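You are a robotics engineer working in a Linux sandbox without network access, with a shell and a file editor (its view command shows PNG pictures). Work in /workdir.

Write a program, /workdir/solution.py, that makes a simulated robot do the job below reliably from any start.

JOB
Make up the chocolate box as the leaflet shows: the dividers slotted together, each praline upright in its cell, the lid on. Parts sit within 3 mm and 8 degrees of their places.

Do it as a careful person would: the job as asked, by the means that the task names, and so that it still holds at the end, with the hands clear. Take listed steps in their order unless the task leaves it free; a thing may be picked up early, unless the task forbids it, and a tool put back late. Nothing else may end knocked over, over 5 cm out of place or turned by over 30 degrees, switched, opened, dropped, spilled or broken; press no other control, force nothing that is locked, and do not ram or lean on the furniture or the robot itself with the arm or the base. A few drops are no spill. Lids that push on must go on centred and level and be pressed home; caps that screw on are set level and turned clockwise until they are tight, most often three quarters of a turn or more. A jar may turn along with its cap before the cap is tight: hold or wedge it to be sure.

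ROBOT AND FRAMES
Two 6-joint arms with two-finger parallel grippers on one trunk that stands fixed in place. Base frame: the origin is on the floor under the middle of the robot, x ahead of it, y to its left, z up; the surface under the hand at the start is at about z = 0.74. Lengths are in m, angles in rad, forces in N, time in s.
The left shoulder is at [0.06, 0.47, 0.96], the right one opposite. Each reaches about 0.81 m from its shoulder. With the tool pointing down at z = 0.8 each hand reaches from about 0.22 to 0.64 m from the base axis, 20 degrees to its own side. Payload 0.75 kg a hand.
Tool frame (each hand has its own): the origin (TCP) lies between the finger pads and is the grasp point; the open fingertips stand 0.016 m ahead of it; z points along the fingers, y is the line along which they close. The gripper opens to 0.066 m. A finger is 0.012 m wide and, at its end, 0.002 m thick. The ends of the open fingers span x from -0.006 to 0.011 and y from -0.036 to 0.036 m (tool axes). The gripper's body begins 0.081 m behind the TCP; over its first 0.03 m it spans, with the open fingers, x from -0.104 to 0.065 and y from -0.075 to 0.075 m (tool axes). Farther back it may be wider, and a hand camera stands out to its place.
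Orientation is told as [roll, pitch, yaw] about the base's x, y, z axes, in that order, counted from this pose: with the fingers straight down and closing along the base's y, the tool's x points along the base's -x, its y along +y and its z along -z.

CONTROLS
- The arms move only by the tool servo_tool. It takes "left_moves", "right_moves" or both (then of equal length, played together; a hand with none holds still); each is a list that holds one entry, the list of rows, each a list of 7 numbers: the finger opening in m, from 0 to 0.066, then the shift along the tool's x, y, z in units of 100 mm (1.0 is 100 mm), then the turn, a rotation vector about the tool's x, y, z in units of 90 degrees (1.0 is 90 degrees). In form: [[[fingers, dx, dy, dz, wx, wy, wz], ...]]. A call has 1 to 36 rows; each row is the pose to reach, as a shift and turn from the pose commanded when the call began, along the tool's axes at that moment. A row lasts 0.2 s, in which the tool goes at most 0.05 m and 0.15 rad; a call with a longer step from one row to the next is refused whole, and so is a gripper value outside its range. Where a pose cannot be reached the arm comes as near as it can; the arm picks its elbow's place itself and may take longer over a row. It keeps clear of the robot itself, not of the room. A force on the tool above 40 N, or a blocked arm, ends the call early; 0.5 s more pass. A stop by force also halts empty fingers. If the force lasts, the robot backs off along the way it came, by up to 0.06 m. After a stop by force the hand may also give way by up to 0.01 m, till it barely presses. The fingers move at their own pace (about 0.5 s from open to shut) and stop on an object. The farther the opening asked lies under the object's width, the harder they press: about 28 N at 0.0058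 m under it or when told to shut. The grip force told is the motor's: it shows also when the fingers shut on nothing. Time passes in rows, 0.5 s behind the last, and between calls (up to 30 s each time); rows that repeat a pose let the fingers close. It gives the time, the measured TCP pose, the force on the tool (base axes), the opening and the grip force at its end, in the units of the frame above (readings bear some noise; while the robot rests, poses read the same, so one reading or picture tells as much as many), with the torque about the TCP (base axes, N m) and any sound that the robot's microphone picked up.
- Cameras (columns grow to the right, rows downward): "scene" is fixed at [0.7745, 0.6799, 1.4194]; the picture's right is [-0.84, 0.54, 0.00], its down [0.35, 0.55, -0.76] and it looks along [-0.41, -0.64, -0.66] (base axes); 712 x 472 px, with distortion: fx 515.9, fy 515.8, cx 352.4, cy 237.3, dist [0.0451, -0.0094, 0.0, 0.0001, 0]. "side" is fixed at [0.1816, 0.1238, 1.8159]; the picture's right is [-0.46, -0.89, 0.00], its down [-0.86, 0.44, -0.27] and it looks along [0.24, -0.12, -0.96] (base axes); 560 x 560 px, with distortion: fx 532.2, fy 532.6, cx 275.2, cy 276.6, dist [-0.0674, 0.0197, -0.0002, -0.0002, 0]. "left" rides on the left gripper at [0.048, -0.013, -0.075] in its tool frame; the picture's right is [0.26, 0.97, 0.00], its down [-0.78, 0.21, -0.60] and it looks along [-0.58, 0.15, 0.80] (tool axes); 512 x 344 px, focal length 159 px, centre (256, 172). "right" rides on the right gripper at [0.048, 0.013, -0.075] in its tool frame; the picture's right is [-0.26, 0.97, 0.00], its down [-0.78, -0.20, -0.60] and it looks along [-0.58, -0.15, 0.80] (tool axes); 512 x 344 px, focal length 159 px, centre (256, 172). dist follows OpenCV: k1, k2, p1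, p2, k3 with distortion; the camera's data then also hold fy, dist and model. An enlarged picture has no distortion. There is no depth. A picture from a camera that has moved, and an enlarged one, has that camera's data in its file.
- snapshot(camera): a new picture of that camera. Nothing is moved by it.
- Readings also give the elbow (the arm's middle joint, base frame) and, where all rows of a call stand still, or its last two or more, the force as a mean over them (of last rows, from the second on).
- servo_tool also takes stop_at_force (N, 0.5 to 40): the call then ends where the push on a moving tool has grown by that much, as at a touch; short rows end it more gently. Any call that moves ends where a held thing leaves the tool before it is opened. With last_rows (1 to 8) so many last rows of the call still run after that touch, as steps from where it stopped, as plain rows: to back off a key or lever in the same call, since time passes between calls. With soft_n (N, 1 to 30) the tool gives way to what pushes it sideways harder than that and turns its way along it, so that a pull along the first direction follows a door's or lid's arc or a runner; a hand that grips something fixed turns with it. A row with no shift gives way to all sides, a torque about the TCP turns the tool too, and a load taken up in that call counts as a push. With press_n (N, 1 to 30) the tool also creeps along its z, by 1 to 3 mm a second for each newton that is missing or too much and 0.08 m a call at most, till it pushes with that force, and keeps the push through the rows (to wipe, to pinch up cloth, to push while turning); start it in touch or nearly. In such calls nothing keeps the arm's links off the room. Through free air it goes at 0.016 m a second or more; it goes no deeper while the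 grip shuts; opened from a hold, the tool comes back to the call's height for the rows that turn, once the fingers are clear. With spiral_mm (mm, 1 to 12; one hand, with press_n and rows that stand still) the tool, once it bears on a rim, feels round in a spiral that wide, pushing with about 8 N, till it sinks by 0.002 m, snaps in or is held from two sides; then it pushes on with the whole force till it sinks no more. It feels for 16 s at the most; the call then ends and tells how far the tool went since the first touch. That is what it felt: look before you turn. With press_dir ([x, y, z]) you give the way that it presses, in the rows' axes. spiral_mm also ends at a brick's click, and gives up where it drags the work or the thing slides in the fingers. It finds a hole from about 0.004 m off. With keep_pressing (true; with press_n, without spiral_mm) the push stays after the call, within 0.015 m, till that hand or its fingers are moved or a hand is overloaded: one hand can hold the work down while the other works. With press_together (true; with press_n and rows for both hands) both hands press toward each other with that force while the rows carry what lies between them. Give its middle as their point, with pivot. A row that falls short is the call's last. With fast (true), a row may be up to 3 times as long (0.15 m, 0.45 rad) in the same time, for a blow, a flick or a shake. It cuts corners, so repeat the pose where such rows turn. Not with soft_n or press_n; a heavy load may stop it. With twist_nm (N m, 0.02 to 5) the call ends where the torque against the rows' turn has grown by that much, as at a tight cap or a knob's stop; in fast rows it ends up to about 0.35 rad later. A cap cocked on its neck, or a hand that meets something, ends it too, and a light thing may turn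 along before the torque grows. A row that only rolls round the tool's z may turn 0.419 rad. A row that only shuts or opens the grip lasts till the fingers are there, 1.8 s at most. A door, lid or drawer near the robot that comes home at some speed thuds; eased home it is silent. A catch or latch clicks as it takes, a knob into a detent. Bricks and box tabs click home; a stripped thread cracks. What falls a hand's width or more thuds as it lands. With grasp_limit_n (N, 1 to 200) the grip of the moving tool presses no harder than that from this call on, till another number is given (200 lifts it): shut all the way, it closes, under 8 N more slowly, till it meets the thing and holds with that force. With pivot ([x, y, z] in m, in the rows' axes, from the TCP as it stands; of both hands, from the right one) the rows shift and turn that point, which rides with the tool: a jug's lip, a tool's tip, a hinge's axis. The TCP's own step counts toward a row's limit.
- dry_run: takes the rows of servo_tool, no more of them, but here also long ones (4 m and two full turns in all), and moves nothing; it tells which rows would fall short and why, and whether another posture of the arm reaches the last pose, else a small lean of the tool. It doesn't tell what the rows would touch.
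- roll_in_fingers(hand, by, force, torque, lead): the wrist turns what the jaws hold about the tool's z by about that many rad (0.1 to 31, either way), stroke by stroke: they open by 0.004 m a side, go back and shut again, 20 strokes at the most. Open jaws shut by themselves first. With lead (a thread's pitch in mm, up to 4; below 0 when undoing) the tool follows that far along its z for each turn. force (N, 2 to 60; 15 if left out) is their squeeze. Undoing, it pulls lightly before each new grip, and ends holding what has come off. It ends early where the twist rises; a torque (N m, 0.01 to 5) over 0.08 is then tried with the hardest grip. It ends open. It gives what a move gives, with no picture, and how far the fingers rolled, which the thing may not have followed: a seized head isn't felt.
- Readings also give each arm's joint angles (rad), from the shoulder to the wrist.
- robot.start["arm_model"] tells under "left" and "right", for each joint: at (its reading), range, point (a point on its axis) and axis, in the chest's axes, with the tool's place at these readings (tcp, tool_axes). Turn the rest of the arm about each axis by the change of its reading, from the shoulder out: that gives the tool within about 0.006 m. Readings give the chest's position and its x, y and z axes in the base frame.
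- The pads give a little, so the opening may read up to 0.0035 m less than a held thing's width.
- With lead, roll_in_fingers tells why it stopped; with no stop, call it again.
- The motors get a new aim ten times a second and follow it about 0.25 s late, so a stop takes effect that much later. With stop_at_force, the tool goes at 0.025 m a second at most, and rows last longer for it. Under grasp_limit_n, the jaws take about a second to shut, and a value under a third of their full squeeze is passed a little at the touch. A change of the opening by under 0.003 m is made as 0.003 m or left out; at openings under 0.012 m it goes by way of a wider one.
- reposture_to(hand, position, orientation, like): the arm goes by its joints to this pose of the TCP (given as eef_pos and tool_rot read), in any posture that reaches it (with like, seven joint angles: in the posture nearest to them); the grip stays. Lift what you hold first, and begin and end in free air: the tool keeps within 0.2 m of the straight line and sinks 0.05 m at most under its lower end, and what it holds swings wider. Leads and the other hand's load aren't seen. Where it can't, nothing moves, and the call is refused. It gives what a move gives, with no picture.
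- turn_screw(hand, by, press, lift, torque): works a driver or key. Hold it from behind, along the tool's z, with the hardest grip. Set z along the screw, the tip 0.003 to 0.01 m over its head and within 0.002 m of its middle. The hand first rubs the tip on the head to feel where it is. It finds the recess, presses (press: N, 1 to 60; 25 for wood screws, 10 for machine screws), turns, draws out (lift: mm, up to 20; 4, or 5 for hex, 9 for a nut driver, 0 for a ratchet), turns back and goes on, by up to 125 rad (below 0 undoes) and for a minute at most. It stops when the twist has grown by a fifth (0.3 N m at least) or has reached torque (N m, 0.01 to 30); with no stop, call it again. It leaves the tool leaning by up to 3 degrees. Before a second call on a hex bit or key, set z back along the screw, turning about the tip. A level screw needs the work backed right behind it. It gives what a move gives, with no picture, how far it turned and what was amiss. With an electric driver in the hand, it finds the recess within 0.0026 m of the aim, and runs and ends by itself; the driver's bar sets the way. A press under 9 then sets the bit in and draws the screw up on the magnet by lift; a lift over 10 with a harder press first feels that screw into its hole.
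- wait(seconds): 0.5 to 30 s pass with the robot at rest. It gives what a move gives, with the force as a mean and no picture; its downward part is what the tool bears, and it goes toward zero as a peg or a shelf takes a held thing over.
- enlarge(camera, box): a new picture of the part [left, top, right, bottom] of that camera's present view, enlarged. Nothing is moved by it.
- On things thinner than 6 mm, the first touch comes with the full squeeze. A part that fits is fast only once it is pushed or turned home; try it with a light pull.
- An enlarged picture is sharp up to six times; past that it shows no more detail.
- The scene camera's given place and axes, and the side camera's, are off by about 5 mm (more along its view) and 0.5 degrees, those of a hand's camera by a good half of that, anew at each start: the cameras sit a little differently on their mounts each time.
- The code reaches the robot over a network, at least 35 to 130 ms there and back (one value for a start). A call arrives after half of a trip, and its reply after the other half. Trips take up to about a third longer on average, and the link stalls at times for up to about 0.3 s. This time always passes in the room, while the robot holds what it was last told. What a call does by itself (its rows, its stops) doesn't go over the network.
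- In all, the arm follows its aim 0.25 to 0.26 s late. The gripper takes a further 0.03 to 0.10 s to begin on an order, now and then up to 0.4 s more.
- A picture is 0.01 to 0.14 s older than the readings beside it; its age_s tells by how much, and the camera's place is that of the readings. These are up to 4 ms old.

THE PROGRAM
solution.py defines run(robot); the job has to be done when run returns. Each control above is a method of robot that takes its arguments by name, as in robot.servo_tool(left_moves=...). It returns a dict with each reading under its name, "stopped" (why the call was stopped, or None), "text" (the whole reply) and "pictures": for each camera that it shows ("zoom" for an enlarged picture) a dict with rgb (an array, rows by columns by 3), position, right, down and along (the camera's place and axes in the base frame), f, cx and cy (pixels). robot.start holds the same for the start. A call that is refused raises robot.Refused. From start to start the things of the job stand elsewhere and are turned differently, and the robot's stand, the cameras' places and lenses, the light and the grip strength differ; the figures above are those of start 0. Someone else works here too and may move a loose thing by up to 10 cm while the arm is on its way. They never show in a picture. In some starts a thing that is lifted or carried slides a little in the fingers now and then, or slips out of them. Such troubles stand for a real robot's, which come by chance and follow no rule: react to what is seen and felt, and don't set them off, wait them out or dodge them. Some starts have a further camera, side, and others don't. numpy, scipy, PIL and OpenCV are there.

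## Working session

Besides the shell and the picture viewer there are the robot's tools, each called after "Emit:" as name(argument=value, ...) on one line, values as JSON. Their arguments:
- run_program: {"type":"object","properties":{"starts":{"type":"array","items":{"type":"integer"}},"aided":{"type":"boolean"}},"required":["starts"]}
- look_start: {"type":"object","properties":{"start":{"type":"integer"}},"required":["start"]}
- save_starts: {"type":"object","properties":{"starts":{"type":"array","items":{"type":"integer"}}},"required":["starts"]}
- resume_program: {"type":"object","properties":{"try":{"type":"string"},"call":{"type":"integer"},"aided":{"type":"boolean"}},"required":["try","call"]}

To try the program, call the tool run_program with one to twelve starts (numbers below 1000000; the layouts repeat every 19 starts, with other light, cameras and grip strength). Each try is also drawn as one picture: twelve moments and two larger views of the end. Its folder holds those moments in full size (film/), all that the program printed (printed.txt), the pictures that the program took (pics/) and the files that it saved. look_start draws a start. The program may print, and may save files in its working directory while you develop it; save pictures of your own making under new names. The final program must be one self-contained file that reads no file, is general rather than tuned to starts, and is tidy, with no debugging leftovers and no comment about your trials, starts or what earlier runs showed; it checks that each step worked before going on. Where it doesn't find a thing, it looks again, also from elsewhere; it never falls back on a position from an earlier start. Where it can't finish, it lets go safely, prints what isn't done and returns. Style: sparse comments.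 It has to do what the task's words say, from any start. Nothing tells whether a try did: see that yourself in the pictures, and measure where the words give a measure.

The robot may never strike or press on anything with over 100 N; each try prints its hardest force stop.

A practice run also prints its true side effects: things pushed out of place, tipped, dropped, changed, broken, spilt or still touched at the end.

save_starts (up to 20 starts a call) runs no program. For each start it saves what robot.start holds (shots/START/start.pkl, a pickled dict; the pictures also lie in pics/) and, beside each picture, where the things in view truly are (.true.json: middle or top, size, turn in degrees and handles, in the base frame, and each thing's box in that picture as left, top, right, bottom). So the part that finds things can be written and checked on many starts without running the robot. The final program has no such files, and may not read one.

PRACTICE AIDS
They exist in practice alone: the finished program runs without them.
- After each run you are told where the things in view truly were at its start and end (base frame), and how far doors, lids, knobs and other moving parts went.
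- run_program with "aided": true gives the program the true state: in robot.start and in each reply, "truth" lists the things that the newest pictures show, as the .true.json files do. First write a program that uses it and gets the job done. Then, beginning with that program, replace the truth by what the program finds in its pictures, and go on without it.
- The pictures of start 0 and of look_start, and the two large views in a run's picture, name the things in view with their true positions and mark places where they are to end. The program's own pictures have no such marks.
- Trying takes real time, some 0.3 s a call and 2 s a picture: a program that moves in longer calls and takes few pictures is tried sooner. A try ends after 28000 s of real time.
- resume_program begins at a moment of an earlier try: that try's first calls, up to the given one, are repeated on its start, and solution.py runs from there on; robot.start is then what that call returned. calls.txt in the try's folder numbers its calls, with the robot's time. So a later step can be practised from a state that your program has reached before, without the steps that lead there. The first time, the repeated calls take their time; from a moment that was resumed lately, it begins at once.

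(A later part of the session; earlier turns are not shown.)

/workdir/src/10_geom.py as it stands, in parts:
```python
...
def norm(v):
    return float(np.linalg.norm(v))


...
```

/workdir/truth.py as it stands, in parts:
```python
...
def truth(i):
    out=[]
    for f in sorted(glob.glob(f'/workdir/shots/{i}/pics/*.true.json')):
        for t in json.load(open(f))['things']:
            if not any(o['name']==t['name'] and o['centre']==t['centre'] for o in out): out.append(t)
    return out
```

```bash
cd /workdir && cat src/50_find.py src/60_cell.py; cat build.py dev/hdr.py dev/x1.py dev/dbg.py
```

```text
# ---------------------------------------------------------------- finding things on the table

CELL = 2 * MM
GRID = np.dstack(np.meshgrid(np.arange(0.16, 0.78, CELL), np.arange(-0.68, 0.76, CELL), indexing="ij"))
STANDING = (0.02, 0.02, 0.5 * MM, 0.003, 0.003, 0.2)
FREE = (0.02, 0.02, 0.02, 0.08, 0.08, 0.2)


def rectified(view, z):
    """The picture as seen from above at height z, and how much each cell of it counts."""
    points = np.dstack([GRID, np.full(GRID.shape[:2], z)])
    pixels, depth = view.project(points), view.depth(points)
    steep = (view.pose.p[2] - z) / np.linalg.norm(points - view.pose.p, axis=-1)
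    detail = np.minimum(view.f * CELL / np.maximum(depth, 0.05), 1.5)
    return view.colours(pixels), view.shows(pixels) * (depth > 0.05) * (steep > 0.4) * detail ** 2 * steep ** 3


def overhead(views, z, *measures):
    totals, weights = np.zeros((len(measures), *GRID.shape[:2])), 1e-3
    for view in views:
        rgb, weight = rectified(view, z)
        for total, measure in zip(totals, measures):
            total += weight * (measure(rgb) if callable(measure) else likeness(rgb, measure))
        weights = weights + weight
    return (totals / weights).astype(np.float32)


def footprint(pose, length, width):
    local = (GRID - pose.p[:2]) @ pose.R[:2, :2]
    return (np.abs(local) < np.array([length, width]) * MM / 2).all(-1)


def matches(score, z, count, apart, yaws=36):
    """Best places of a pattern; score gets a function that averages a map over a zone of the pattern."""
    x, y = np.meshgrid(*[np.arange(-55, 56) * CELL / MM] * 2, indexing="ij")
    best, best_yaw = np.full(GRID.shape[:2], -9.0), np.zeros(GRID.shape[:2])
    for yaw in np.arange(yaws) * np.pi / yaws:
        u, v = np.abs(x * np.cos(yaw) + y * np.sin(yaw)), np.abs(y * np.cos(yaw) - x * np.sin(yaw))

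        def mean(layer, zone):
            mask = zone(u, v).astype(np.float32)
            return cv2.filter2D(layer, -1, mask / mask.sum(), borderType=cv2.BORDER_CONSTANT)

        value = score(mean)
        best_yaw[value > best] = yaw
        best = np.maximum(best, value)
    found = []
    for _ in range(count):
        at = np.unravel_index(best.argmax(), best.shape)
        found.append((float(best[at]), flat(*GRID[at], z, best_yaw[at])))
        best[np.linalg.norm(GRID - GRID[at], axis=-1) < apart] = -9
    return found


def border(length, width, inner, outer):
    def zone(u, v):
        beyond = np.maximum(u - length / 2, v - width / 2)
        return (beyond > inner) & (beyond < outer)
    return zone


def ribbon(u, v):
    return (u < 80) & (v < 7)


def box_candidates(views, packed=False):
    red, gold = overhead(views, TABLE + RIM / 2, RED, GOLD)

    def score(mean):
        value = mean(red, border(163, 83, -5, 3)) - mean(red, border(163, 83, 15, 25))
        return value if packed else value - mean(red + gold, lambda u, v: (u < 55) & (v < 15))

    return [pose for value, pose in matches(score, TABLE, 3, 0.06) if value > 0.2]


def lid_candidates(views):
    red, gold = overhead(views, BOARD + LID_HEIGHT, RED, GOLD)

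    def score(mean):
        return np.minimum(mean(gold, ribbon) - mean(gold, lambda u, v: (u < 80) & (v > 22) & (v < 38)),
                          2 * (mean(red, border(168, 88, -4, 1)) - mean(red, border(168, 88, 15, 25))))

    return [pose for value, pose in matches(score, BOARD, 2, 0.06) if value > 0.2]


def divider_candidates(views, length, clear):
    gold = overhead(views, BOARD + 0.016, GOLD)[0] * clear

    def score(mean):
        def strip(low, high):
            return mean(gold, lambda u, v: (u > low) & (u < high) & (v < 3.1))

        beside = mean(gold, lambda u, v: (u < length / 2) & (v > 24) & (v < 30))
        return np.minimum(strip(-1, length / 4), strip(length / 4, length / 2)) - strip(length / 2 + 2, length / 2 + 14) - beside

    return [pose for value, pose in matches(score, BOARD, 6, 0.03, 60) if value > 0.15]


def oddness(rgb):
    """How much a place differs from the ground around it."""
    ground = cv2.medianBlur(rgb.astype(np.uint8), 31) + 12.0
    change = np.log((rgb + 12.0) / ground)
    tint = np.linalg.norm(change - change.mean(-1, keepdims=True), axis=-1)
    return np.maximum.reduce([ramp(tint, 0.15, 0.3), ramp(change.mean(-1), -0.45, -0.75), ramp(change[..., 2], 0.1, 0.3)])


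def praline_candidates(views, clear):
    odd = overhead(views, TABLE + 0.018, oddness)[0]

    def score(mean):
        return (mean(odd, lambda u, v: np.hypot(u, v) < 12) - 1.5 * mean(odd, lambda u, v: np.abs(np.hypot(u, v) - 21) < 2)) * clear

    return [(value,pose.p) for value, pose in matches(score, TABLE + 0.014, 14, 0.022, 1) if value > 0.2]


def table_front(views):
    colours = np.log(np.dstack(overhead(views, TABLE, *[lambda rgb, k=k: rgb[..., k] for k in range(3)])) + 12)
    jump = np.linalg.norm(colours[2:] - colours[:-2], axis=-1)[:120, np.abs(GRID[0, :, 1]) < 0.6]
    return GRID[1 + np.percentile(jump, 35, axis=1).argmax(), 0, 0]


# ---------------------------------------------------------------- the robot at its table

HIGH = 0.87
CALIBRATION_VIEWS = [(0, 0, 0, 0.27), (0.5, 0, 0.8, 0.2), (0.5, 0.25, -1.0, 0.28), (0, 0.1, -1.5, 0.25),
                     (-0.5, 0, -0.8, 0.2), (-0.5, 0.25, 1.0, 0.28), (0, 0.1, 1.5, 0.2), (0, 0.35, 0, 0.22)]


def lowest(pose):
    return min((pose @ hull)[:, 2].min() for hull in HAND_HULLS + finger_hulls(WIDE))


def corners(shape, pose):
    return pose @ np.vstack([part.corners for part in shape])


def level(pose, z):
    return flat(*pose.p[:2], z, pose.yaw)


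def turned_like(pose, model):
    """The one of a symmetric thing's two poses that lies nearer to the model's."""
    return pose if pose.R[:, 0] @ model.R[:, 0] >= 0 else pose @ flat(0, 0, 0, np.pi)


class Cell:
    def __init__(self, robot):
        self.robot = robot
        self.left, self.right = self.arms = [Arm(robot, side) for side in ("left", "right")]
        self.fixed_cameras = [name for name in ("scene", "side") if name in robot.start["pictures"]]
        self.box = None

    def view_of(self, picture, arm=None):
        view = View(picture)
        if arm:
            view.q = arm.chain.joints(view.pose @ arm.given_mount.inv, arm.q)
            view.pose = arm.chain.pose(view.q + arm.offsets) @ arm.mount
        for each in self.arms:
            hulls = [view.pose @ arm.mount.inv @ hull for hull in finger_hulls(arm.gap)] if each is arm else each.hulls()
            for hull in hulls:
                if view.depth(hull).min() > (-1 if each is arm else 0):
                    view.paint(view.hidden, hull)
        PICS.append(dict(picture,rgb=cv2.imencode('.png',picture['rgb'],[16,6])[1],pose=(view.pose.p,view.pose.R),hidden=cv2.imencode('.png',view.hidden)[1],tag=(getattr(self,'tag',''),arm and arm.side),arms=[(a.pose.p,a.pose.R,a.gap) for a in self.arms])); view.n=len(PICS)-1  #DBG
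        return view

    def look(self, arm):
        return self.view_of(self.robot.snapshot(camera=arm.side)["pictures"][arm.side], arm)

    def look_fixed(self):
        return [self.view_of(self.robot.snapshot(camera=name)["pictures"][name]) for name in self.fixed_cameras]

    def zoom(self, arm, points, margin=8 * MM):
        lens = arm.lens
        lens.pose = arm.camera
        depth = np.maximum(lens.depth(points), 0.04)[:, None]
        pixels, spare = lens.project(points), margin * lens.f / depth
        low, high = np.clip((pixels - spare).min(0), 0, lens.size), np.clip((pixels + spare).max(0), 0, lens.size)
        half = lens.size / 2 * np.clip(((high - low) / lens.size).max(), 1 / 6, 1)
        middle = np.clip((low + high) / 2, half, lens.size - half)
        box = [int(round(v)) for v in (*(middle - half), *(middle + half))]
        return self.view_of(self.robot.enlarge(camera=arm.side, box=box)["pictures"]["zoom"], arm)

    def viewpoint(self, arm, target, distance, side=0.0, slant=0.0, roll=0.0, ahead=0.15):
        """A pose from which the hand's camera sees the target, slanted further as the reach demands."""
        spot = arm.mount.p + distance * np.array([-np.sin(ahead), 0, np.cos(ahead)])
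        extra = None
        for least in np.arange(0, 1.2, 0.05):
            R = about_z(arm.bearing(target) + side) @ turn([0, -least - (extra or 0), 0]) @ pointing_down(roll)
            pose = Pose(target - R @ spot, R)
            if arm.can(pose, 0.57):
                if extra is None and slant:
                    extra = slant - 0.05
                    continue
                return pose if lowest(pose) > TABLE + 0.065 else None
        return None

    def travel(self, arm, goal, **options):
        """Up, across and down, clear of everything on the table."""
        if norm((goal.p - arm.pose.p)[:2]) < 0.015 and norm(turn_of(goal.R @ arm.pose.R.T)) < 0.15:
            return arm.line(goal, **options)
        self.rise(arm)
        arm.swing(goal + UP * max(0, HIGH - 0.05 - lowest(goal)))
        if lowest(goal) < HIGH - 0.05:
            arm.line(goal, **options)

    def rise(self, arm):
        missing = HIGH - 0.05 - lowest(arm.pose)
        if missing > 5 * MM:
            arm.line(arm.pose + UP * missing)

    def park(self, arm):
        self.travel(arm, Pose(arm.chain.shoulder + [0.25, 0, 0.02], pointing_down(0)))

    def calibrate(self):
        """Finds the box, and from several views of it the joints' offsets and the cameras' mounts."""
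        for arm in self.arms:
            self.park(arm)
        candidates = box_candidates(self.look_fixed())
        for attempt in range(6):
            if not candidates:
                candidates = box_candidates(self.survey())
            if candidates:
                self.box, sightings = candidates.pop(0), []
                if all(self.calibrate_arm(arm, sightings) for arm in self.arms):
                    return
                candidates = [] if len(sightings) > 2 else candidates
        raise Trouble("the box is not found")

    def calibrate_arm(self, arm, sightings):
        tips, before = [], len(sightings)
        for number, (side, slant, roll, distance) in enumerate(CALIBRATION_VIEWS):
            pose = self.viewpoint(arm, self.box.p + UP * RIM / 2, distance, side, slant, roll)
            if pose is None:
                continue
            self.travel(arm, pose)
            if len(tips) < 3:
                tips.append(self.zoom(arm, corners(fingertips(arm.gap), arm.pose + arm.pose.R[:, 2] * 0.008), 0))
                self.find_fingertips(arm, tips)
            view = self.look(arm)
            guesses = [self.box] if len(sightings) > before else [c for c in box_candidates([view]) if norm(c.p - self.box.p) < 0.13]
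            fits = [Fit([view], BOX, turned_like(guess, self.box), [RED], FREE, (20, 12, 6, 3), 4 * MM) for guess in guesses]
            fit = max(fits, key=lambda f: f.share, default=None)
            log('cal',arm.side,number,view.n,fit and (fit.pose,round(fit.share,2)))  #DBG
            if fit and fit.share > 0.5:
                view = self.zoom(arm, corners(BOX, fit.pose))
                fit = Fit([view], BOX, fit.pose, [RED], FREE, (4, 2, 1))
                log('   ',view.n,fit.pose,round(fit.share,2),fit.count)  #DBG
                if fit.share > 0.7 and fit.count > 150:
                    spread = np.linalg.inv(fit.info + 1e-3 * np.eye(6)) + np.diag([0.4 * MM] * 3 + [0.08 * DEG] * 3) ** 2
                    sightings.append((arm, view.q, view.pose.inv @ fit.pose, np.linalg.cholesky(np.linalg.inv(spread)).T))
                    misfit = self.adjust(sightings)
                    log('    misfit',misfit.round(1))  #DBG
            if number >= 2 and len(sightings) == before:
                break
        self.park(arm)
        return len(sightings) - before >= 5 and (misfit[before:] < 2.5).sum() >= 5

    def find_fingertips(self, arm, views):
        for view in views:
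            view.pose = arm.given_mount
            view.hidden[:] = 1
            for s in (-1, 1):
                view.paint(view.hidden, np.array(cuboid((-14, 18), (s * (arm.gap * 500 - 8), s * (arm.gap * 500 + 12)), (3, 24))) * MM, 0)
        fit = Fit(views, fingertips(arm.gap), Pose(), [DARK], [4 * MM] * 3 + [1e-4] * 3, (5, 3, 1.5, 1), 0.7 * MM)
        log('tips',fit.pose,round(fit.share,2))  #DBG
        arm.mount_guess = (fit.pose.inv @ arm.given_mount, 0.4 * MM) if fit.share > 0.6 else (arm.given_mount, 3 * MM)

    def adjust(self, sightings):
        arms = [arm for arm in self.arms if any(s[0] is arm for s in sightings)]
        scale = np.concatenate([[3 * DEG] * 6 + [arm.mount_guess[1]] * 3 + [0.3 * DEG] * 3 for arm in arms] + [[0.1, 0.1, 0.5]])
        guess = self.box

        def misses(x):
            values = x * scale
            for arm, own in zip(arms, values[:-3].reshape(-1, 12)):
                arm.offsets, arm.mount = own[:6], moved(own[6:]) @ arm.mount_guess[0]
            self.box = flat(*(guess.p[:2] + values[-3:-1]), TABLE, guess.yaw + values[-1])
            return np.concatenate([weight @ ((arm.chain.pose(q + arm.offsets) @ arm.mount @ seen).inv @ self.box).vector
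                                   for arm, q, seen, weight in sightings] + [x])

        x = least_squares(misses, np.zeros(len(scale)), loss="soft_l1", f_scale=2, diff_step=None, ftol=1e-4).x
        return np.sqrt((misses(x)[:-len(x)].reshape(-1, 6) ** 2).mean(1))

    def survey(self, arms=None):
        views = []
        for arm in arms or self.arms:
            for x, y in ((0.3, 0.52), (0.5, 0.52), (0.54, 0.28), (0.4, 0.36), (0.26, 0.28), (0.3, 0.06), (0.52, 0.05)):
                pose = self.viewpoint(arm, np.array([x, y * arm.outward, TABLE]), 0.3)
                if pose:
                    self.travel(arm, pose)
                    views.append(self.look(arm))
            self.park(arm)
        return views


"""build.py [dev|final] [extra files]: joins src/*.py into solution.py; #DBG lines are for development only."""
import sys,glob
mode=sys.argv[1]; fs=sorted(glob.glob('/workdir/src/*.py'))
txt=[open(f).read() for f in fs]
if mode=='final':
    out=''.join(l for l in ''.join(txt).splitlines(True) if '#DBG' not in l).rstrip()+'\n'
else:
    out=txt[0]+open('/workdir/dev/hdr.py').read()+''.join(txt[1:])+''.join(open(f).read() for f in sys.argv[2:])
open('/workdir/solution.py','w').write(out); compile(out,'s','exec'); print(len(out.splitlines()),'lines')
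import pickle,time
np.set_printoptions(suppress=True,linewidth=200,precision=2)
LAG=[];PICS=[];LOG=[]
Pose.__repr__=lambda s:'<%s %s>'%((s.p*1e3).round(1),np.degrees(turn_of(s.R)).round(1))
def log(*a):
    LOG.append(' '.join(str(round(x,3)) if isinstance(x,float) else str(x) for x in a))
    try: open('log.txt','a').write(LOG[-1]+'\n')
    except Exception: pass
def dump(c,**kw):
    pickle.dump(dict(pics=PICS,lag=LAG,log=LOG,cal=[(a.offsets,a.mount.p,a.mount.R) for a in c.arms],box=c.box and (c.box.p,c.box.R),**kw),open('z.pkl','wb'))
def run(robot):
    T=robot.start['truth']; c=Cell(robot)
    try:
        c.tag='cal'; c.calibrate()
        b=[t for t in T if t['name']=='chocolate box'][0]
        print('box',c.box,b['centre'],b['yaw'],[np.degrees(a.offsets) for a in c.arms],'t',c.left.reply['t'],list(c.left.reply['pictures']))
        c.tag='survey'; c.survey(); c.tag='fixed'; c.look_fixed()
        L,Rr=c.arms
        for t in T:
            p=np.array(t['centre']); yaw=t['yaw']*DEG; c.tag=t['name']
            if 'divider' in t['name'] or 'lid' in t['name']:
                yaw=wrap(yaw+np.pi/2,np.pi)-np.pi/2; L.opening=0.03 if 'div' in t['name'] else 0.05
                for h in (0.035,):
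                    P=Pose(p+about_z(yaw)@[-0.02,0,h+.02],pointing_down(yaw))
                    if L.can(P,0.6): c.travel(L,P); c.zoom(L,flat(*p,yaw)@(np.array(cuboid((-.5,.5),(-.5,.5),(-.5,.5)))*t['size']))
        c.park(L)
        for t in T:
            p=np.array(t['centre']); c.tag=t['name']
            if 'praline' in t['name']:
                for side,slant in ((0,0),(0.6,0.5)):
                    P=c.viewpoint(Rr,p,0.19,side,slant,ahead=0.3)
                    if P: c.travel(Rr,P); c.zoom(Rr,p[None],0.03)
        c.park(Rr)
        P=Pose([0.35,0.3,0.9],pointing_down(-0.5)); L.swing(P); log('pre',L.pose)
        A=L.chain.pose(L.aim); r=robot.reposture_to(hand='left',position=list(A.p+[0,0,0.02]),orientation=list(Rotation.from_matrix(A.R@pointing_down(0)).as_euler('xyz')),like=list(L.reply['left_joint angles'])); L.read(r); L.aim=L.chain.joints(A+[0,0,0.02],L.aim); log('rep',np.degrees(L.aim-L.q),r['t'])
        for k in range(3):
            L.line(L.pose+[0,0,-0.01]); log('down',np.degrees(L.latest))
    finally: dump(c,truth=T)
import sys,glob,pickle,time,json
sys.path[:0]=['/workdir','/workdir/dev']
LAG=[];PICS=[]
def log(*a): print(*a)
for _f in sorted(glob.glob('/workdir/src/*.py')): exec(compile(open(_f).read(),_f,'exec'))
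from mont import mont
from truth import truth
np.set_printoptions(suppress=True,linewidth=200,precision=2)
Pose.__repr__=lambda s:'<%s %s>'%((s.p*1e3).round(1),np.degrees(turn_of(s.R)).round(1))
def draw(view,items=(),fits=(),k=2,hidden=True):
    im=view.rgb.astype(np.uint8)[...,::-1].copy()
    if hidden: im[view.hidden>0,0]=np.minimum(im[view.hidden>0,0].astype(int)+60,255)
    im=cv2.resize(im,None,fx=k,fy=k,interpolation=cv2.INTER_CUBIC)
    pt=lambda a:tuple(np.round(((a+.5)*k-.5)*16).astype(int))
    for f in fits:
        for v,P,e,n in getattr(f,'marks',[]):
            if v is view:
                for a in e: cv2.circle(im,pt(a),20,(255,0,0),-1,cv2.LINE_AA,4)
    for shape,pose in items:
        for st in set(p.stuff for p in shape):
            for a in contour(view,shape,pose,st,0.0012,[i for i in items if i[1] is not pose])[1]: cv2.circle(im,pt(a),10,(0,255,0),-1,cv2.LINE_AA,4)
    return im
def start(i): return pickle.load(open(f'/workdir/shots/{i}/start.pkl','rb'))
def load(run):
    Z=pickle.load(open(f'/workdir/runs/{run}/z.pkl','rb')); return Z
def view(Z,n):
    p=dict(Z['pics'][n]); p['rgb']=cv2.imdecode(p['rgb'],1); v=View(p); v.pose=Pose(*p['pose']); v.hidden=cv2.imdecode(p['hidden'],0); v.tag=p['tag']; v.n=n
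    v.arms=[(Pose(a[0],a[1]),a[2]) for a in p['arms']]; return v
def views(Z,tag): return [view(Z,n) for n,p in enumerate(Z['pics']) if p['tag'][0]==tag]
```

```bash
cd /workdir; cat dev/u7.py dev/u6.py dev/u5.py; cat truth.py; cat dev/mont.py; ls runs shots | head -80
```

```text
from dbg import *
IM=[]
for run in sorted(glob.glob('../runs/00[89]_start*')):
    Z=load(run[8:]); st=int(run.split('start')[1]); vs=views(Z,'survey'); T=truth(st%19)
    if run[8:11]=='008': continue
    t0=time.time()
    B=Pose(*Z['box']); lids=lid_candidates(vs); fx=table_front(vs)
    tr=lambda n:[flat(*t['centre'][:2],BOARD,t['yaw']*DEG) for t in T if n in t['name']]
    e=lambda P,G:'%s %.0f'%(((P.p-G.p)[:2]*1e3).round(0),np.degrees(wrap(P.yaw-G.yaw,np.pi)))
    near=lambda P,n:min(tr(n),key=lambda G:norm(G.p-P.p))
    f=Fit(vs[:7],LID,lids[0],[RED],STANDING,(6,3,2),4*MM)
    print(st,'front %.3f'%fx,'lid',len(lids),e(lids[0],tr('lid')[0]),e(f.pose,tr('lid')[0]),round(f.share,2))
    clear=~footprint(f.pose,190,110)&~footprint(B,190,110)&(GRID[...,0]>fx-.01)&(GRID[...,0]<0.70)
    for n,S,L in (('long',LONG,157),('short',SHORT,77)):
        out=[]
        for c in divider_candidates(vs,L,clear):
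            g=Fit(vs[:7],S,c,[SHINE],STANDING,(6,3,2),3*MM); out.append(e(c,near(c,n))+'>'+e(g.pose,near(c,n))+' %.2f'%g.share)
            if n=='long' and len(out)==1 or n=='short' and len(out)<4: clear&=~footprint(g.pose,L+16,44)
        print('   ',n,' | '.join(out))
    cs=praline_candidates(vs,clear)
    print('    pr',' '.join('%.2f:%.0f'%(v,1e3*min(norm((G.p-p)[:2]) for G in tr('praline'))) for v,p in cs),'t %.1f'%(time.time()-t0))
    m=overhead(vs,0.74,MAT)[0]; o=overhead(vs,0.758,oddness)[0]
    IM.append((np.dstack([m,clear*.3,o])*255).astype(np.uint8)[::-1,::-1])
mont(IM,2,w=720)
from dbg import *
IM=[];lab=[]
for st in (1,3,7,10):
    Z=load(f'008_start{st}')
    for n,p in enumerate(Z['pics']):
        if 'praline' in p['tag'][0]:
            v=view(Z,n); IM.append(v.rgb.astype(np.uint8)[22:322,106:406,::-1]); lab.append(f'{st} {n} {p["tag"][0][:4]}')
mont(IM,10,w=196,labels=lab)
from dbg import *
IM=[];lab=[]
for st in (1,3,7,10):
    Z=load(f'008_start{st}')
    for name,S in (('long divider',LONG+rails(47)),('short divider',SHORT+rails(23)),('chocolate box lid',LID)):
        ts=[t for t in truth(st) if t['name']==name]
        for v in views(Z,name)[:2]:
            t=min(ts,key=lambda t:norm(np.array(t['centre'])-v.arms[0][0].p)); G=flat(*t['centre'][:2],BOARD,t['yaw']*DEG)
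            f=Fit([v],S,G,[GOLD if 'div' in name else RED],(.02,.02,.001,.005,.005,.1),(10,5,2,1))
            print(st,name,f.pose,G,round(f.share,2),f.count)
            IM.append(draw(v,[(S,f.pose)],[f],1,False)); lab.append(f'{st} {f.share:.2f}')
mont(IM,4,w=500,labels=lab)
import json,glob
def truth(i):
    out=[]
    for f in sorted(glob.glob(f'/workdir/shots/{i}/pics/*.true.json')):
        for t in json.load(open(f))['things']:
            if not any(o['name']==t['name'] and o['centre']==t['centre'] for o in out): out.append(t)
    return out
import cv2,numpy as np
def mont(ims,cols,w=None,out='/workdir/v/a.png',labels=None):
    w=w or ims[0].shape[1]
    ims=[cv2.resize(np.ascontiguousarray(i),(w,int(i.shape[0]*w/i.shape[1])),interpolation=cv2.INTER_AREA if i.shape[1]>w else cv2.INTER_CUBIC) for i in ims]
    if labels:
        for i,l in zip(ims,labels): cv2.putText(i,str(l),(4,16),0,0.55,(0,255,0),2)
    h=max(i.shape[0] for i in ims); ims=[np.pad(i,((0,h-i.shape[0]),(0,0),(0,0))) for i in ims]
    while len(ims)%cols: ims.append(ims[0]*0)
    cv2.imwrite(out,np.vstack([np.hstack(ims[r:r+cols]) for r in range(0,len(ims),cols)]))
runs:
002_start3
003_start2
004_start11
004_start15
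005_start11
006_start15
007_start17
007_start4
007_start9
008_start1
008_start10
008_start3
008_start7
009_start19
009_start21
009_start23
009_start24
009_start25
009_start27
009_start30
009_start31

shots:
0
1
10
11
12
13
14
15
16
17
18
2
3
4
5
6
7
8
9
```

View /workdir/start0/pics/000_scene.png

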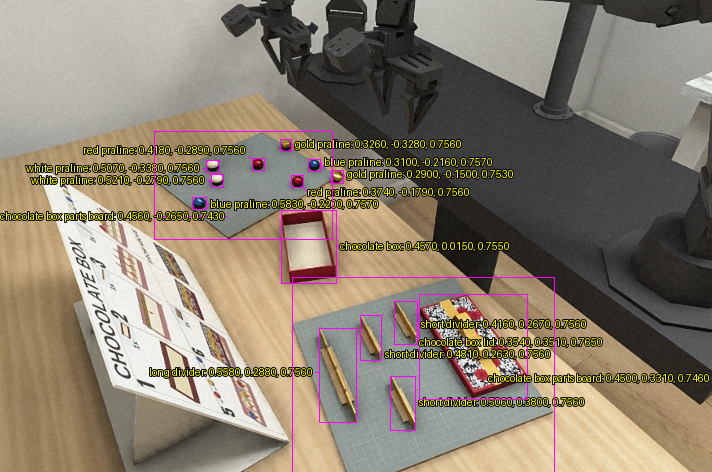

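View /workdir/start0/pics/000_side.png

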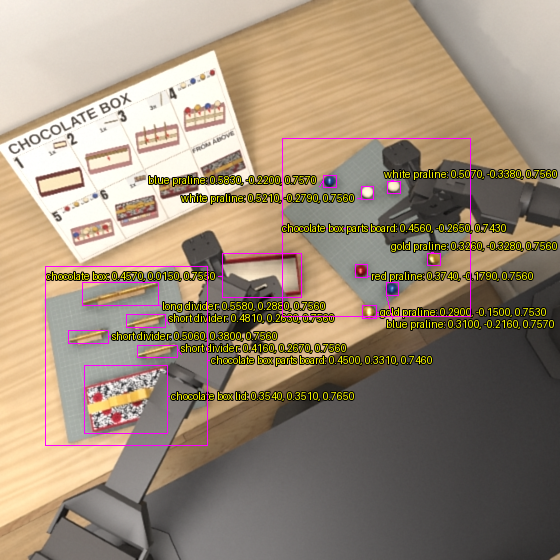

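```bash
cd /workdir/dev && python3 u7.py && python3 - <<'E'
from dbg import *
for t in truth(0): print(t)
for i in range(19):
    P=np.array([t['centre'][:2] for t in truth(i) if 'praline' in t['name']]); d=np.linalg.norm(P[:,None]-P,axis=-1)+np.eye(len(P))
    print(i,len(P),'%.0f'%(d.min()*1e3),end=' | ')
E
```

```text
19 front 0.250 lid 2 [ 4. -1.] 2 [ 4. -2.] -0 0.65
    long [ 2. -4.] 0>[ 4. -3.] -0 0.53 | [-148.  -62.] 0>[-148.  -63.] 0 0.31 | [-132.   16.] 0>[-131.   17.] 0 0.35 | [ 6. 44.] 9>[ 8. 46.] 5 0.22 | [-12. -40.] -9>[ -9. -42.] -4 0.31 | [-82. -66.] 0>[-81. -66.] 0 0.33
    short [ 2. -3.] 0>[ 2. -3.] 0 0.59 | [ 3. -3.] 0>[ 4. -3.] 0 0.64 | [ 4. -2.] 0>[ 4. -3.] 0 0.67 | [-110. -431.] 42>[-116. -422.] 41 0.00 | [ -72. -591.] -45>[ -72. -591.] -45 0.00 | [-100. -615.] -27>[-100. -615.] -27 0.00
    pr 0.95:2 0.94:4 0.94:4 0.94:3 0.93:4 0.91:3 0.73:2 0.71:1 0.54:338 0.51:167 0.51:51 0.50:872 0.42:553 0.29:910 t 7.3
21 front 0.244 lid 2 [-4.  3.] -3 [-4.  1.] -0 0.72
    long [-6.  2.] 0>[-5.  1.] -0 0.64 | [-142.   -8.] 0>[-142.   -7.] -0 0.32 | [-142.  -86.] 0>[-140.  -88.] 2 0.35 | [-76. -78.] 0>[-76. -79.] -0 0.32 | [-78.  -2.] 3>[-75.  -3.] -0 0.43 | [-10.  46.] 6>[-6. 46.] 0 0.43
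    short [-6.  1.] 0>[-6.  0.] -0 0.57 | [-5.  2.] 0>[-5.  1.] -0 0.62 | [-6.  0.] 0>[-5.  1.] -0 0.73 | [  46. -639.] 72>[  49. -630.] 76 0.12 | [  10. -625.] 69>[   7. -614.] 69 0.25 | [  22. -421.] -18>[  27. -410.] -21 0.13
    pr 0.97:6 0.93:4 0.92:4 0.92:6 0.86:5 0.81:5 0.66:75 0.65:4 0.56:8 0.53:407 0.51:938 0.45:437 0.43:81 0.39:927 t 7.0
23 front 0.240 lid 2 [-11.   2.] -1 [-10.   1.] 1 0.55
    long [-11.  -1.] 0>[-9.  1.] 1 0.54 | [-147.  -79.] 3>[-148.  -81.] 1 0.33 | [-147.   -1.] 3>[-145.   -0.] 1 0.41 | [-81. -71.] 3>[-82. -75.] 1 0.22 | [-83.   1.] 3>[-79.   4.] 1 0.46 | [-81.  51.] -3>[-77.  51.] 1 0.45
    short [-11.  -2.] 0>[-8.  2.] 0 0.64 | [-10.   0.] 3>[-10.  -3.] 1 0.73 | [ 141. -524.] 75>[ 147. -525.] 80 0.11 | [ 107. -524.] -63>[ 100. -531.] -61 0.24 | [-11.   2.] 0>[-10.   3.] 1 0.69 | [  10. -544.] -30>[   8. -543.] -25 0.11
    pr 0.95:6 0.94:5 0.93:4 0.91:5 0.88:6 0.78:160 0.66:467 0.65:5 0.61:4 0.54:304 0.51:200 0.47:156 0.41:509 0.41:465 t 7.3
24 front 0.244 lid 2 [-2.  2.] -1 [-0.  1.] -1 0.66
    long [-1. -2.] 0>[-1.  0.] 0 0.41 | [-133.  -98.] 0>[-132.  -98.] -0 0.28 | [-137.  -20.] 0>[-135.  -21.] -1 0.33 | [ -7. -34.] -9>[ -5. -34.] -7 0.18 | [ -5. -66.] -9>[  1. -65.] -3 0.21 | [-69.  -6.] -3>[-70.  -3.] -0 0.49
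    short [-4.  0.] 0>[-3.  1.] 1 0.59 | [-2. -2.] -3>[-1.  0.] 0 0.69 | [ 104. -534.] -54>[  97. -533.] -56 0.08 | [  42. -558.] -75>[  40. -552.] -75 0.07 | [ 132. -506.] -42>[ 134. -496.] -39 0.11 | [   6. -572.] -72>[   9. -578.] -67 0.22
    pr 0.98:6 0.96:6 0.94:3 0.92:5 0.86:8 0.85:5 0.73:1 0.59:179 0.49:80 0.47:247 0.45:444 0.44:380 0.40:479 0.36:260 t 7.5
25 front 0.230 lid 2 [-13.   5.] -1 [-14.   6.] 1 0.47
    long [-15.  10.] 0>[-15.  10.] 1 0.32 | [-19. -34.] -6>[-17. -33.] -5 0.19 | [-83. 126.] 0>[-85. 128.] 1 0.25 | [-81. -72.] 0>[-82. -70.] 1 0.20 | [-147.  -10.] 0>[-148.  -10.] 1 0.23 | [-147.  -88.] 0>[-146.  -89.] 1 0.22
    short [-12.  10.] 0>[-12.  11.] 1 0.53 | [-13.  10.] 0>[-14.   7.] 1 0.54 | [-11.  12.] 0>[-12.  11.] 1 0.53 | [  95. -454.] 30>[  89. -442.] 29 0.27 | [ 119. -484.] 48>[ 122. -489.] 39 0.17 | [-130. -332.] 18>[-130. -332.] 16 0.03
    pr 0.97:9 0.92:7 0.87:9 0.81:1 0.78:9 0.74:17 0.70:6 0.63:11 0.52:126 0.28:72 0.22:559 0.22:43 0.22:130 0.21:311 t 7.6
27 front 0.252 lid 2 [ 2. -3.] -1 [ 2. -0.] 0 0.54
    long [ 2. -5.] -1>[3. 0.] -1 0.52 | [-118. -111.] -1>[-117. -112.] -0 0.16 | [-130.  -35.] -1>[-130.  -34.] -0 0.22 | [  2. -35.] -7>[  7. -39.] -2 0.33 | [-10.  41.] 5>[-6. 39.] -0 0.36 | [  8. -69.] -7>[ 12. -68.] -2 0.20
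    short [ 1. -5.] -1>[ 2. -1.] -0 0.45 | [ -53. -377.] -28>[ -51. -368.] -27 0.11 | [ -71. -413.] -43>[ -73. -414.] -43 0.10 | [  73. -517.] 62>[  70. -511.] 57 0.13 | [ 111. -527.] 68>[ 118. -532.] 70 0.16 | [ 3. -6.] 2>[ 4. -7.] -0 0.56
    pr 0.97:4 0.96:5 0.95:4 0.94:4 0.90:2 0.67:5 0.62:4 0.54:90 0.52:314 0.50:536 0.48:498 0.48:415 0.47:230 0.46:378 t 7.6
30 front 0.200 lid 2 [-1.  2.] -1 [-2.  1.] -0 0.53
    long [-1.  5.] 1>[1. 3.] -0 0.39 | [ 167. -339.] -17>[ 170. -339.] -15 0.23 | [-59. -89.] -2>[-57. -90.] -3 0.15 | [-75. -15.] 4>[-72. -13.] 3 0.26 | [-117. -109.] 1>[-118. -111.] 0 0.31 | [-133.  -31.] -2>[-134.  -32.] 0 0.33
    short [-1.  2.] 1>[-2.  3.] 0 0.73 | [-1. -2.] 1>[-0.  1.] 4 0.45 | [  75. -386.] -35>[  74. -391.] -34 0.07 | [  85. -348.] -14>[  84. -338.] -15 0.11 | [-3.  0.] 1>[-2.  2.] 3 0.43 | [ -81. -642.] -14>[ -81. -642.] -14 0.00
    pr 0.99:4 0.88:5 0.79:1 0.79:3 0.73:3 0.72:4 0.62:2 0.56:291 0.51:52 0.48:483 0.44:521 0.41:423 0.35:121 0.33:171 t 7.5
31 front 0.238 lid 2 [ 2. -5.] 0 [ 1. -3.] -1 0.66
    long [-1. -7.] 0>[ 0. -4.] -1 0.58 | [-137.  -15.] 0>[-135.  -13.] -0 0.27 | [-137.  -93.] 0>[-136.  -93.] -1 0.22 | [ -7. -39.] -9>[ -6. -38.] -6 0.20 | [-5. 39.] 6>[ 1. 37.] -0 0.37 | [-69. 115.] 0>[-68. 117.] -1 0.27
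    short [-1. -4.] 0>[ 0. -4.] -1 0.51 | [-1. -6.] 0>[-0. -4.] -1 0.70 | [ 1. -2.] 0>[ 1. -4.] -0 0.65 | [  27. -622.] -57>[  24. -620.] -54 0.10 | [  59. -600.] -51>[  63. -605.] -50 0.16 | [ -7. -34.] -18>[ -9. -40.] -16 0.19
    pr 0.89:9 0.88:6 0.86:7 0.85:6 0.83:9 0.78:9 0.69:9 0.68:286 0.66:9 0.61:140 0.48:107 0.46:403 0.38:223 0.36:255 t 6.9
{'name': 'chocolate box', 'centre': [0.457, 0.015, 0.755], 'size': [0.163, 0.083, 0.03], 'yaw': -112.0, 'tilt': 0, 'foot_top_z': [0.74, 0.77], 'box': [162, 91, 245, 164]}
{'name': 'long divider', 'centre': [0.558, 0.288, 0.756], 'size': [0.157, 0.002, 0.021], 'yaw': -102.0, 'tilt': 0, 'foot_top_z': [0.746, 0.767], 'box': [275, 173, 309, 191]}
{'name': 'short divider', 'centre': [0.506, 0.38, 0.756], 'size': [0.077, 0.002, 0.021], 'yaw': -102.0, 'tilt': 0, 'foot_top_z': [0.746, 0.767]}
{'name': 'short divider', 'centre': [0.481, 0.263, 0.756], 'size': [0.077, 0.002, 0.021], 'yaw': -102.0, 'tilt': 0, 'foot_top_z': [0.746, 0.767], 'box': [288, 154, 304, 165]}
{'name': 'short divider', 'centre': [0.416, 0.267, 0.756], 'size': [0.077, 0.002, 0.021], 'yaw': -102.0, 'tilt': 0, 'foot_top_z': [0.746, 0.767], 'box': [300, 130, 328, 147]}
{'name': 'red praline', 'centre': [0.374, -0.179, 0.756], 'size': [0.026, 0.026, 0.021], 'yaw': -118.0, 'tilt': 0, 'foot_top_z': [0.746, 0.767], 'box': [87, 55, 108, 73]}
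{'name': 'gold praline', 'centre': [0.29, -0.15, 0.753], 'size': [0.026, 0.026, 0.02], 'yaw': -178.0, 'tilt': 25, 'foot_top_z': [0.738, 0.769], 'box': [87, 0, 112, 18]}
{'name': 'blue praline', 'centre': [0.31, -0.216, 0.757], 'size': [0.026, 0.026, 0.023], 'yaw': -153.0, 'tilt': 0, 'foot_top_z': [0.746, 0.769], 'box': [43, 0, 70, 22]}
{'name': 'white praline', 'centre': [0.507, -0.338, 0.756], 'size': [0.026, 0.026, 0.021], 'yaw': 77.0, 'tilt': 0, 'foot_top_z': [0.746, 0.767], 'box': [27, 110, 48, 123]}
{'name': 'blue praline', 'centre': [0.583, -0.22, 0.757], 'size': [0.026, 0.026, 0.023], 'yaw': -34.0, 'tilt': 0, 'foot_top_z': [0.746, 0.769]}
{'name': 'white praline', 'centre': [0.521, -0.279, 0.756], 'size': [0.026, 0.026, 0.021], 'yaw': 93.0, 'tilt': 0, 'foot_top_z': [0.746, 0.767], 'box': [62, 122, 79, 127]}
{'name': 'gold praline', 'centre': [0.326, -0.328, 0.756], 'size': [0.026, 0.026, 0.02], 'yaw': 179.0, 'tilt': 0, 'foot_top_z': [0.746, 0.766]}
{'name': 'red praline', 'centre': [0.418, -0.289, 0.756], 'size': [0.026, 0.026, 0.021], 'yaw': 136.0, 'tilt': 0, 'foot_top_z': [0.746, 0.767], 'box': [28, 67, 53, 84]}
{'name': 'chocolate box lid', 'centre': [0.354, 0.351, 0.765], 'size': [0.168, 0.088, 0.038], 'yaw': -102.0, 'tilt': 0, 'foot_top_z': [0.746, 0.784], 'box': [318, 82, 408, 153]}
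{'name': 'chocolate box parts board', 'centre': [0.456, -0.265, 0.743], 'size': [0.28, 0.3, 0.006], 'yaw': -77.0, 'tilt': 0, 'foot_top_z': [0.74, 0.746], 'box': [0, 0, 147, 128]}
{'name': 'chocolate box parts board', 'centre': [0.45, 0.331, 0.746], 'size': [0.28, 0.3, 0.012], 'yaw': -102.0, 'tilt': 0, 'foot_top_z': [0.74, 0.752], 'box': [256, 63, 422, 199]}
0 8 61 | 1 8 55 | 2 8 46 | 3 8 72 | 4 8 55 | 5 8 60 | 6 8 76 | 7 8 53 | 8 8 50 | 9 8 61 | 10 8 61 | 11 8 56 | 12 8 51 | 13 8 63 | 14 8 55 | 15 8 44 | 16 8 47 | 17 8 77 | 18 8 47 | 
```

```bash
cd /workdir/dev && python3 u6.py && python3 - <<'E'
from dbg import *
for i in (1,3,7,10):
    print(i,[(t['name'][:4],t['tilt'],t['yaw'],t['centre'][2],t['foot_top_z']) for t in truth(i) if 'praline' in t['name'] and t['tilt']>3])
E
```

```text
1 []
3 [('red ', 126, 93.0, 0.751, [0.732, 0.77]), ('whit', 180, -46.0, 0.75, [0.74, 0.761])]
7 [('gold', 91, 93.0, 0.752, [0.734, 0.771]), ('blue', 137, -8.0, 0.75, [0.731, 0.769])]
10 [('blue', 137, 100.0, 0.75, [0.731, 0.769]), ('blue', 137, 12.0, 0.75, [0.731, 0.769])]
```

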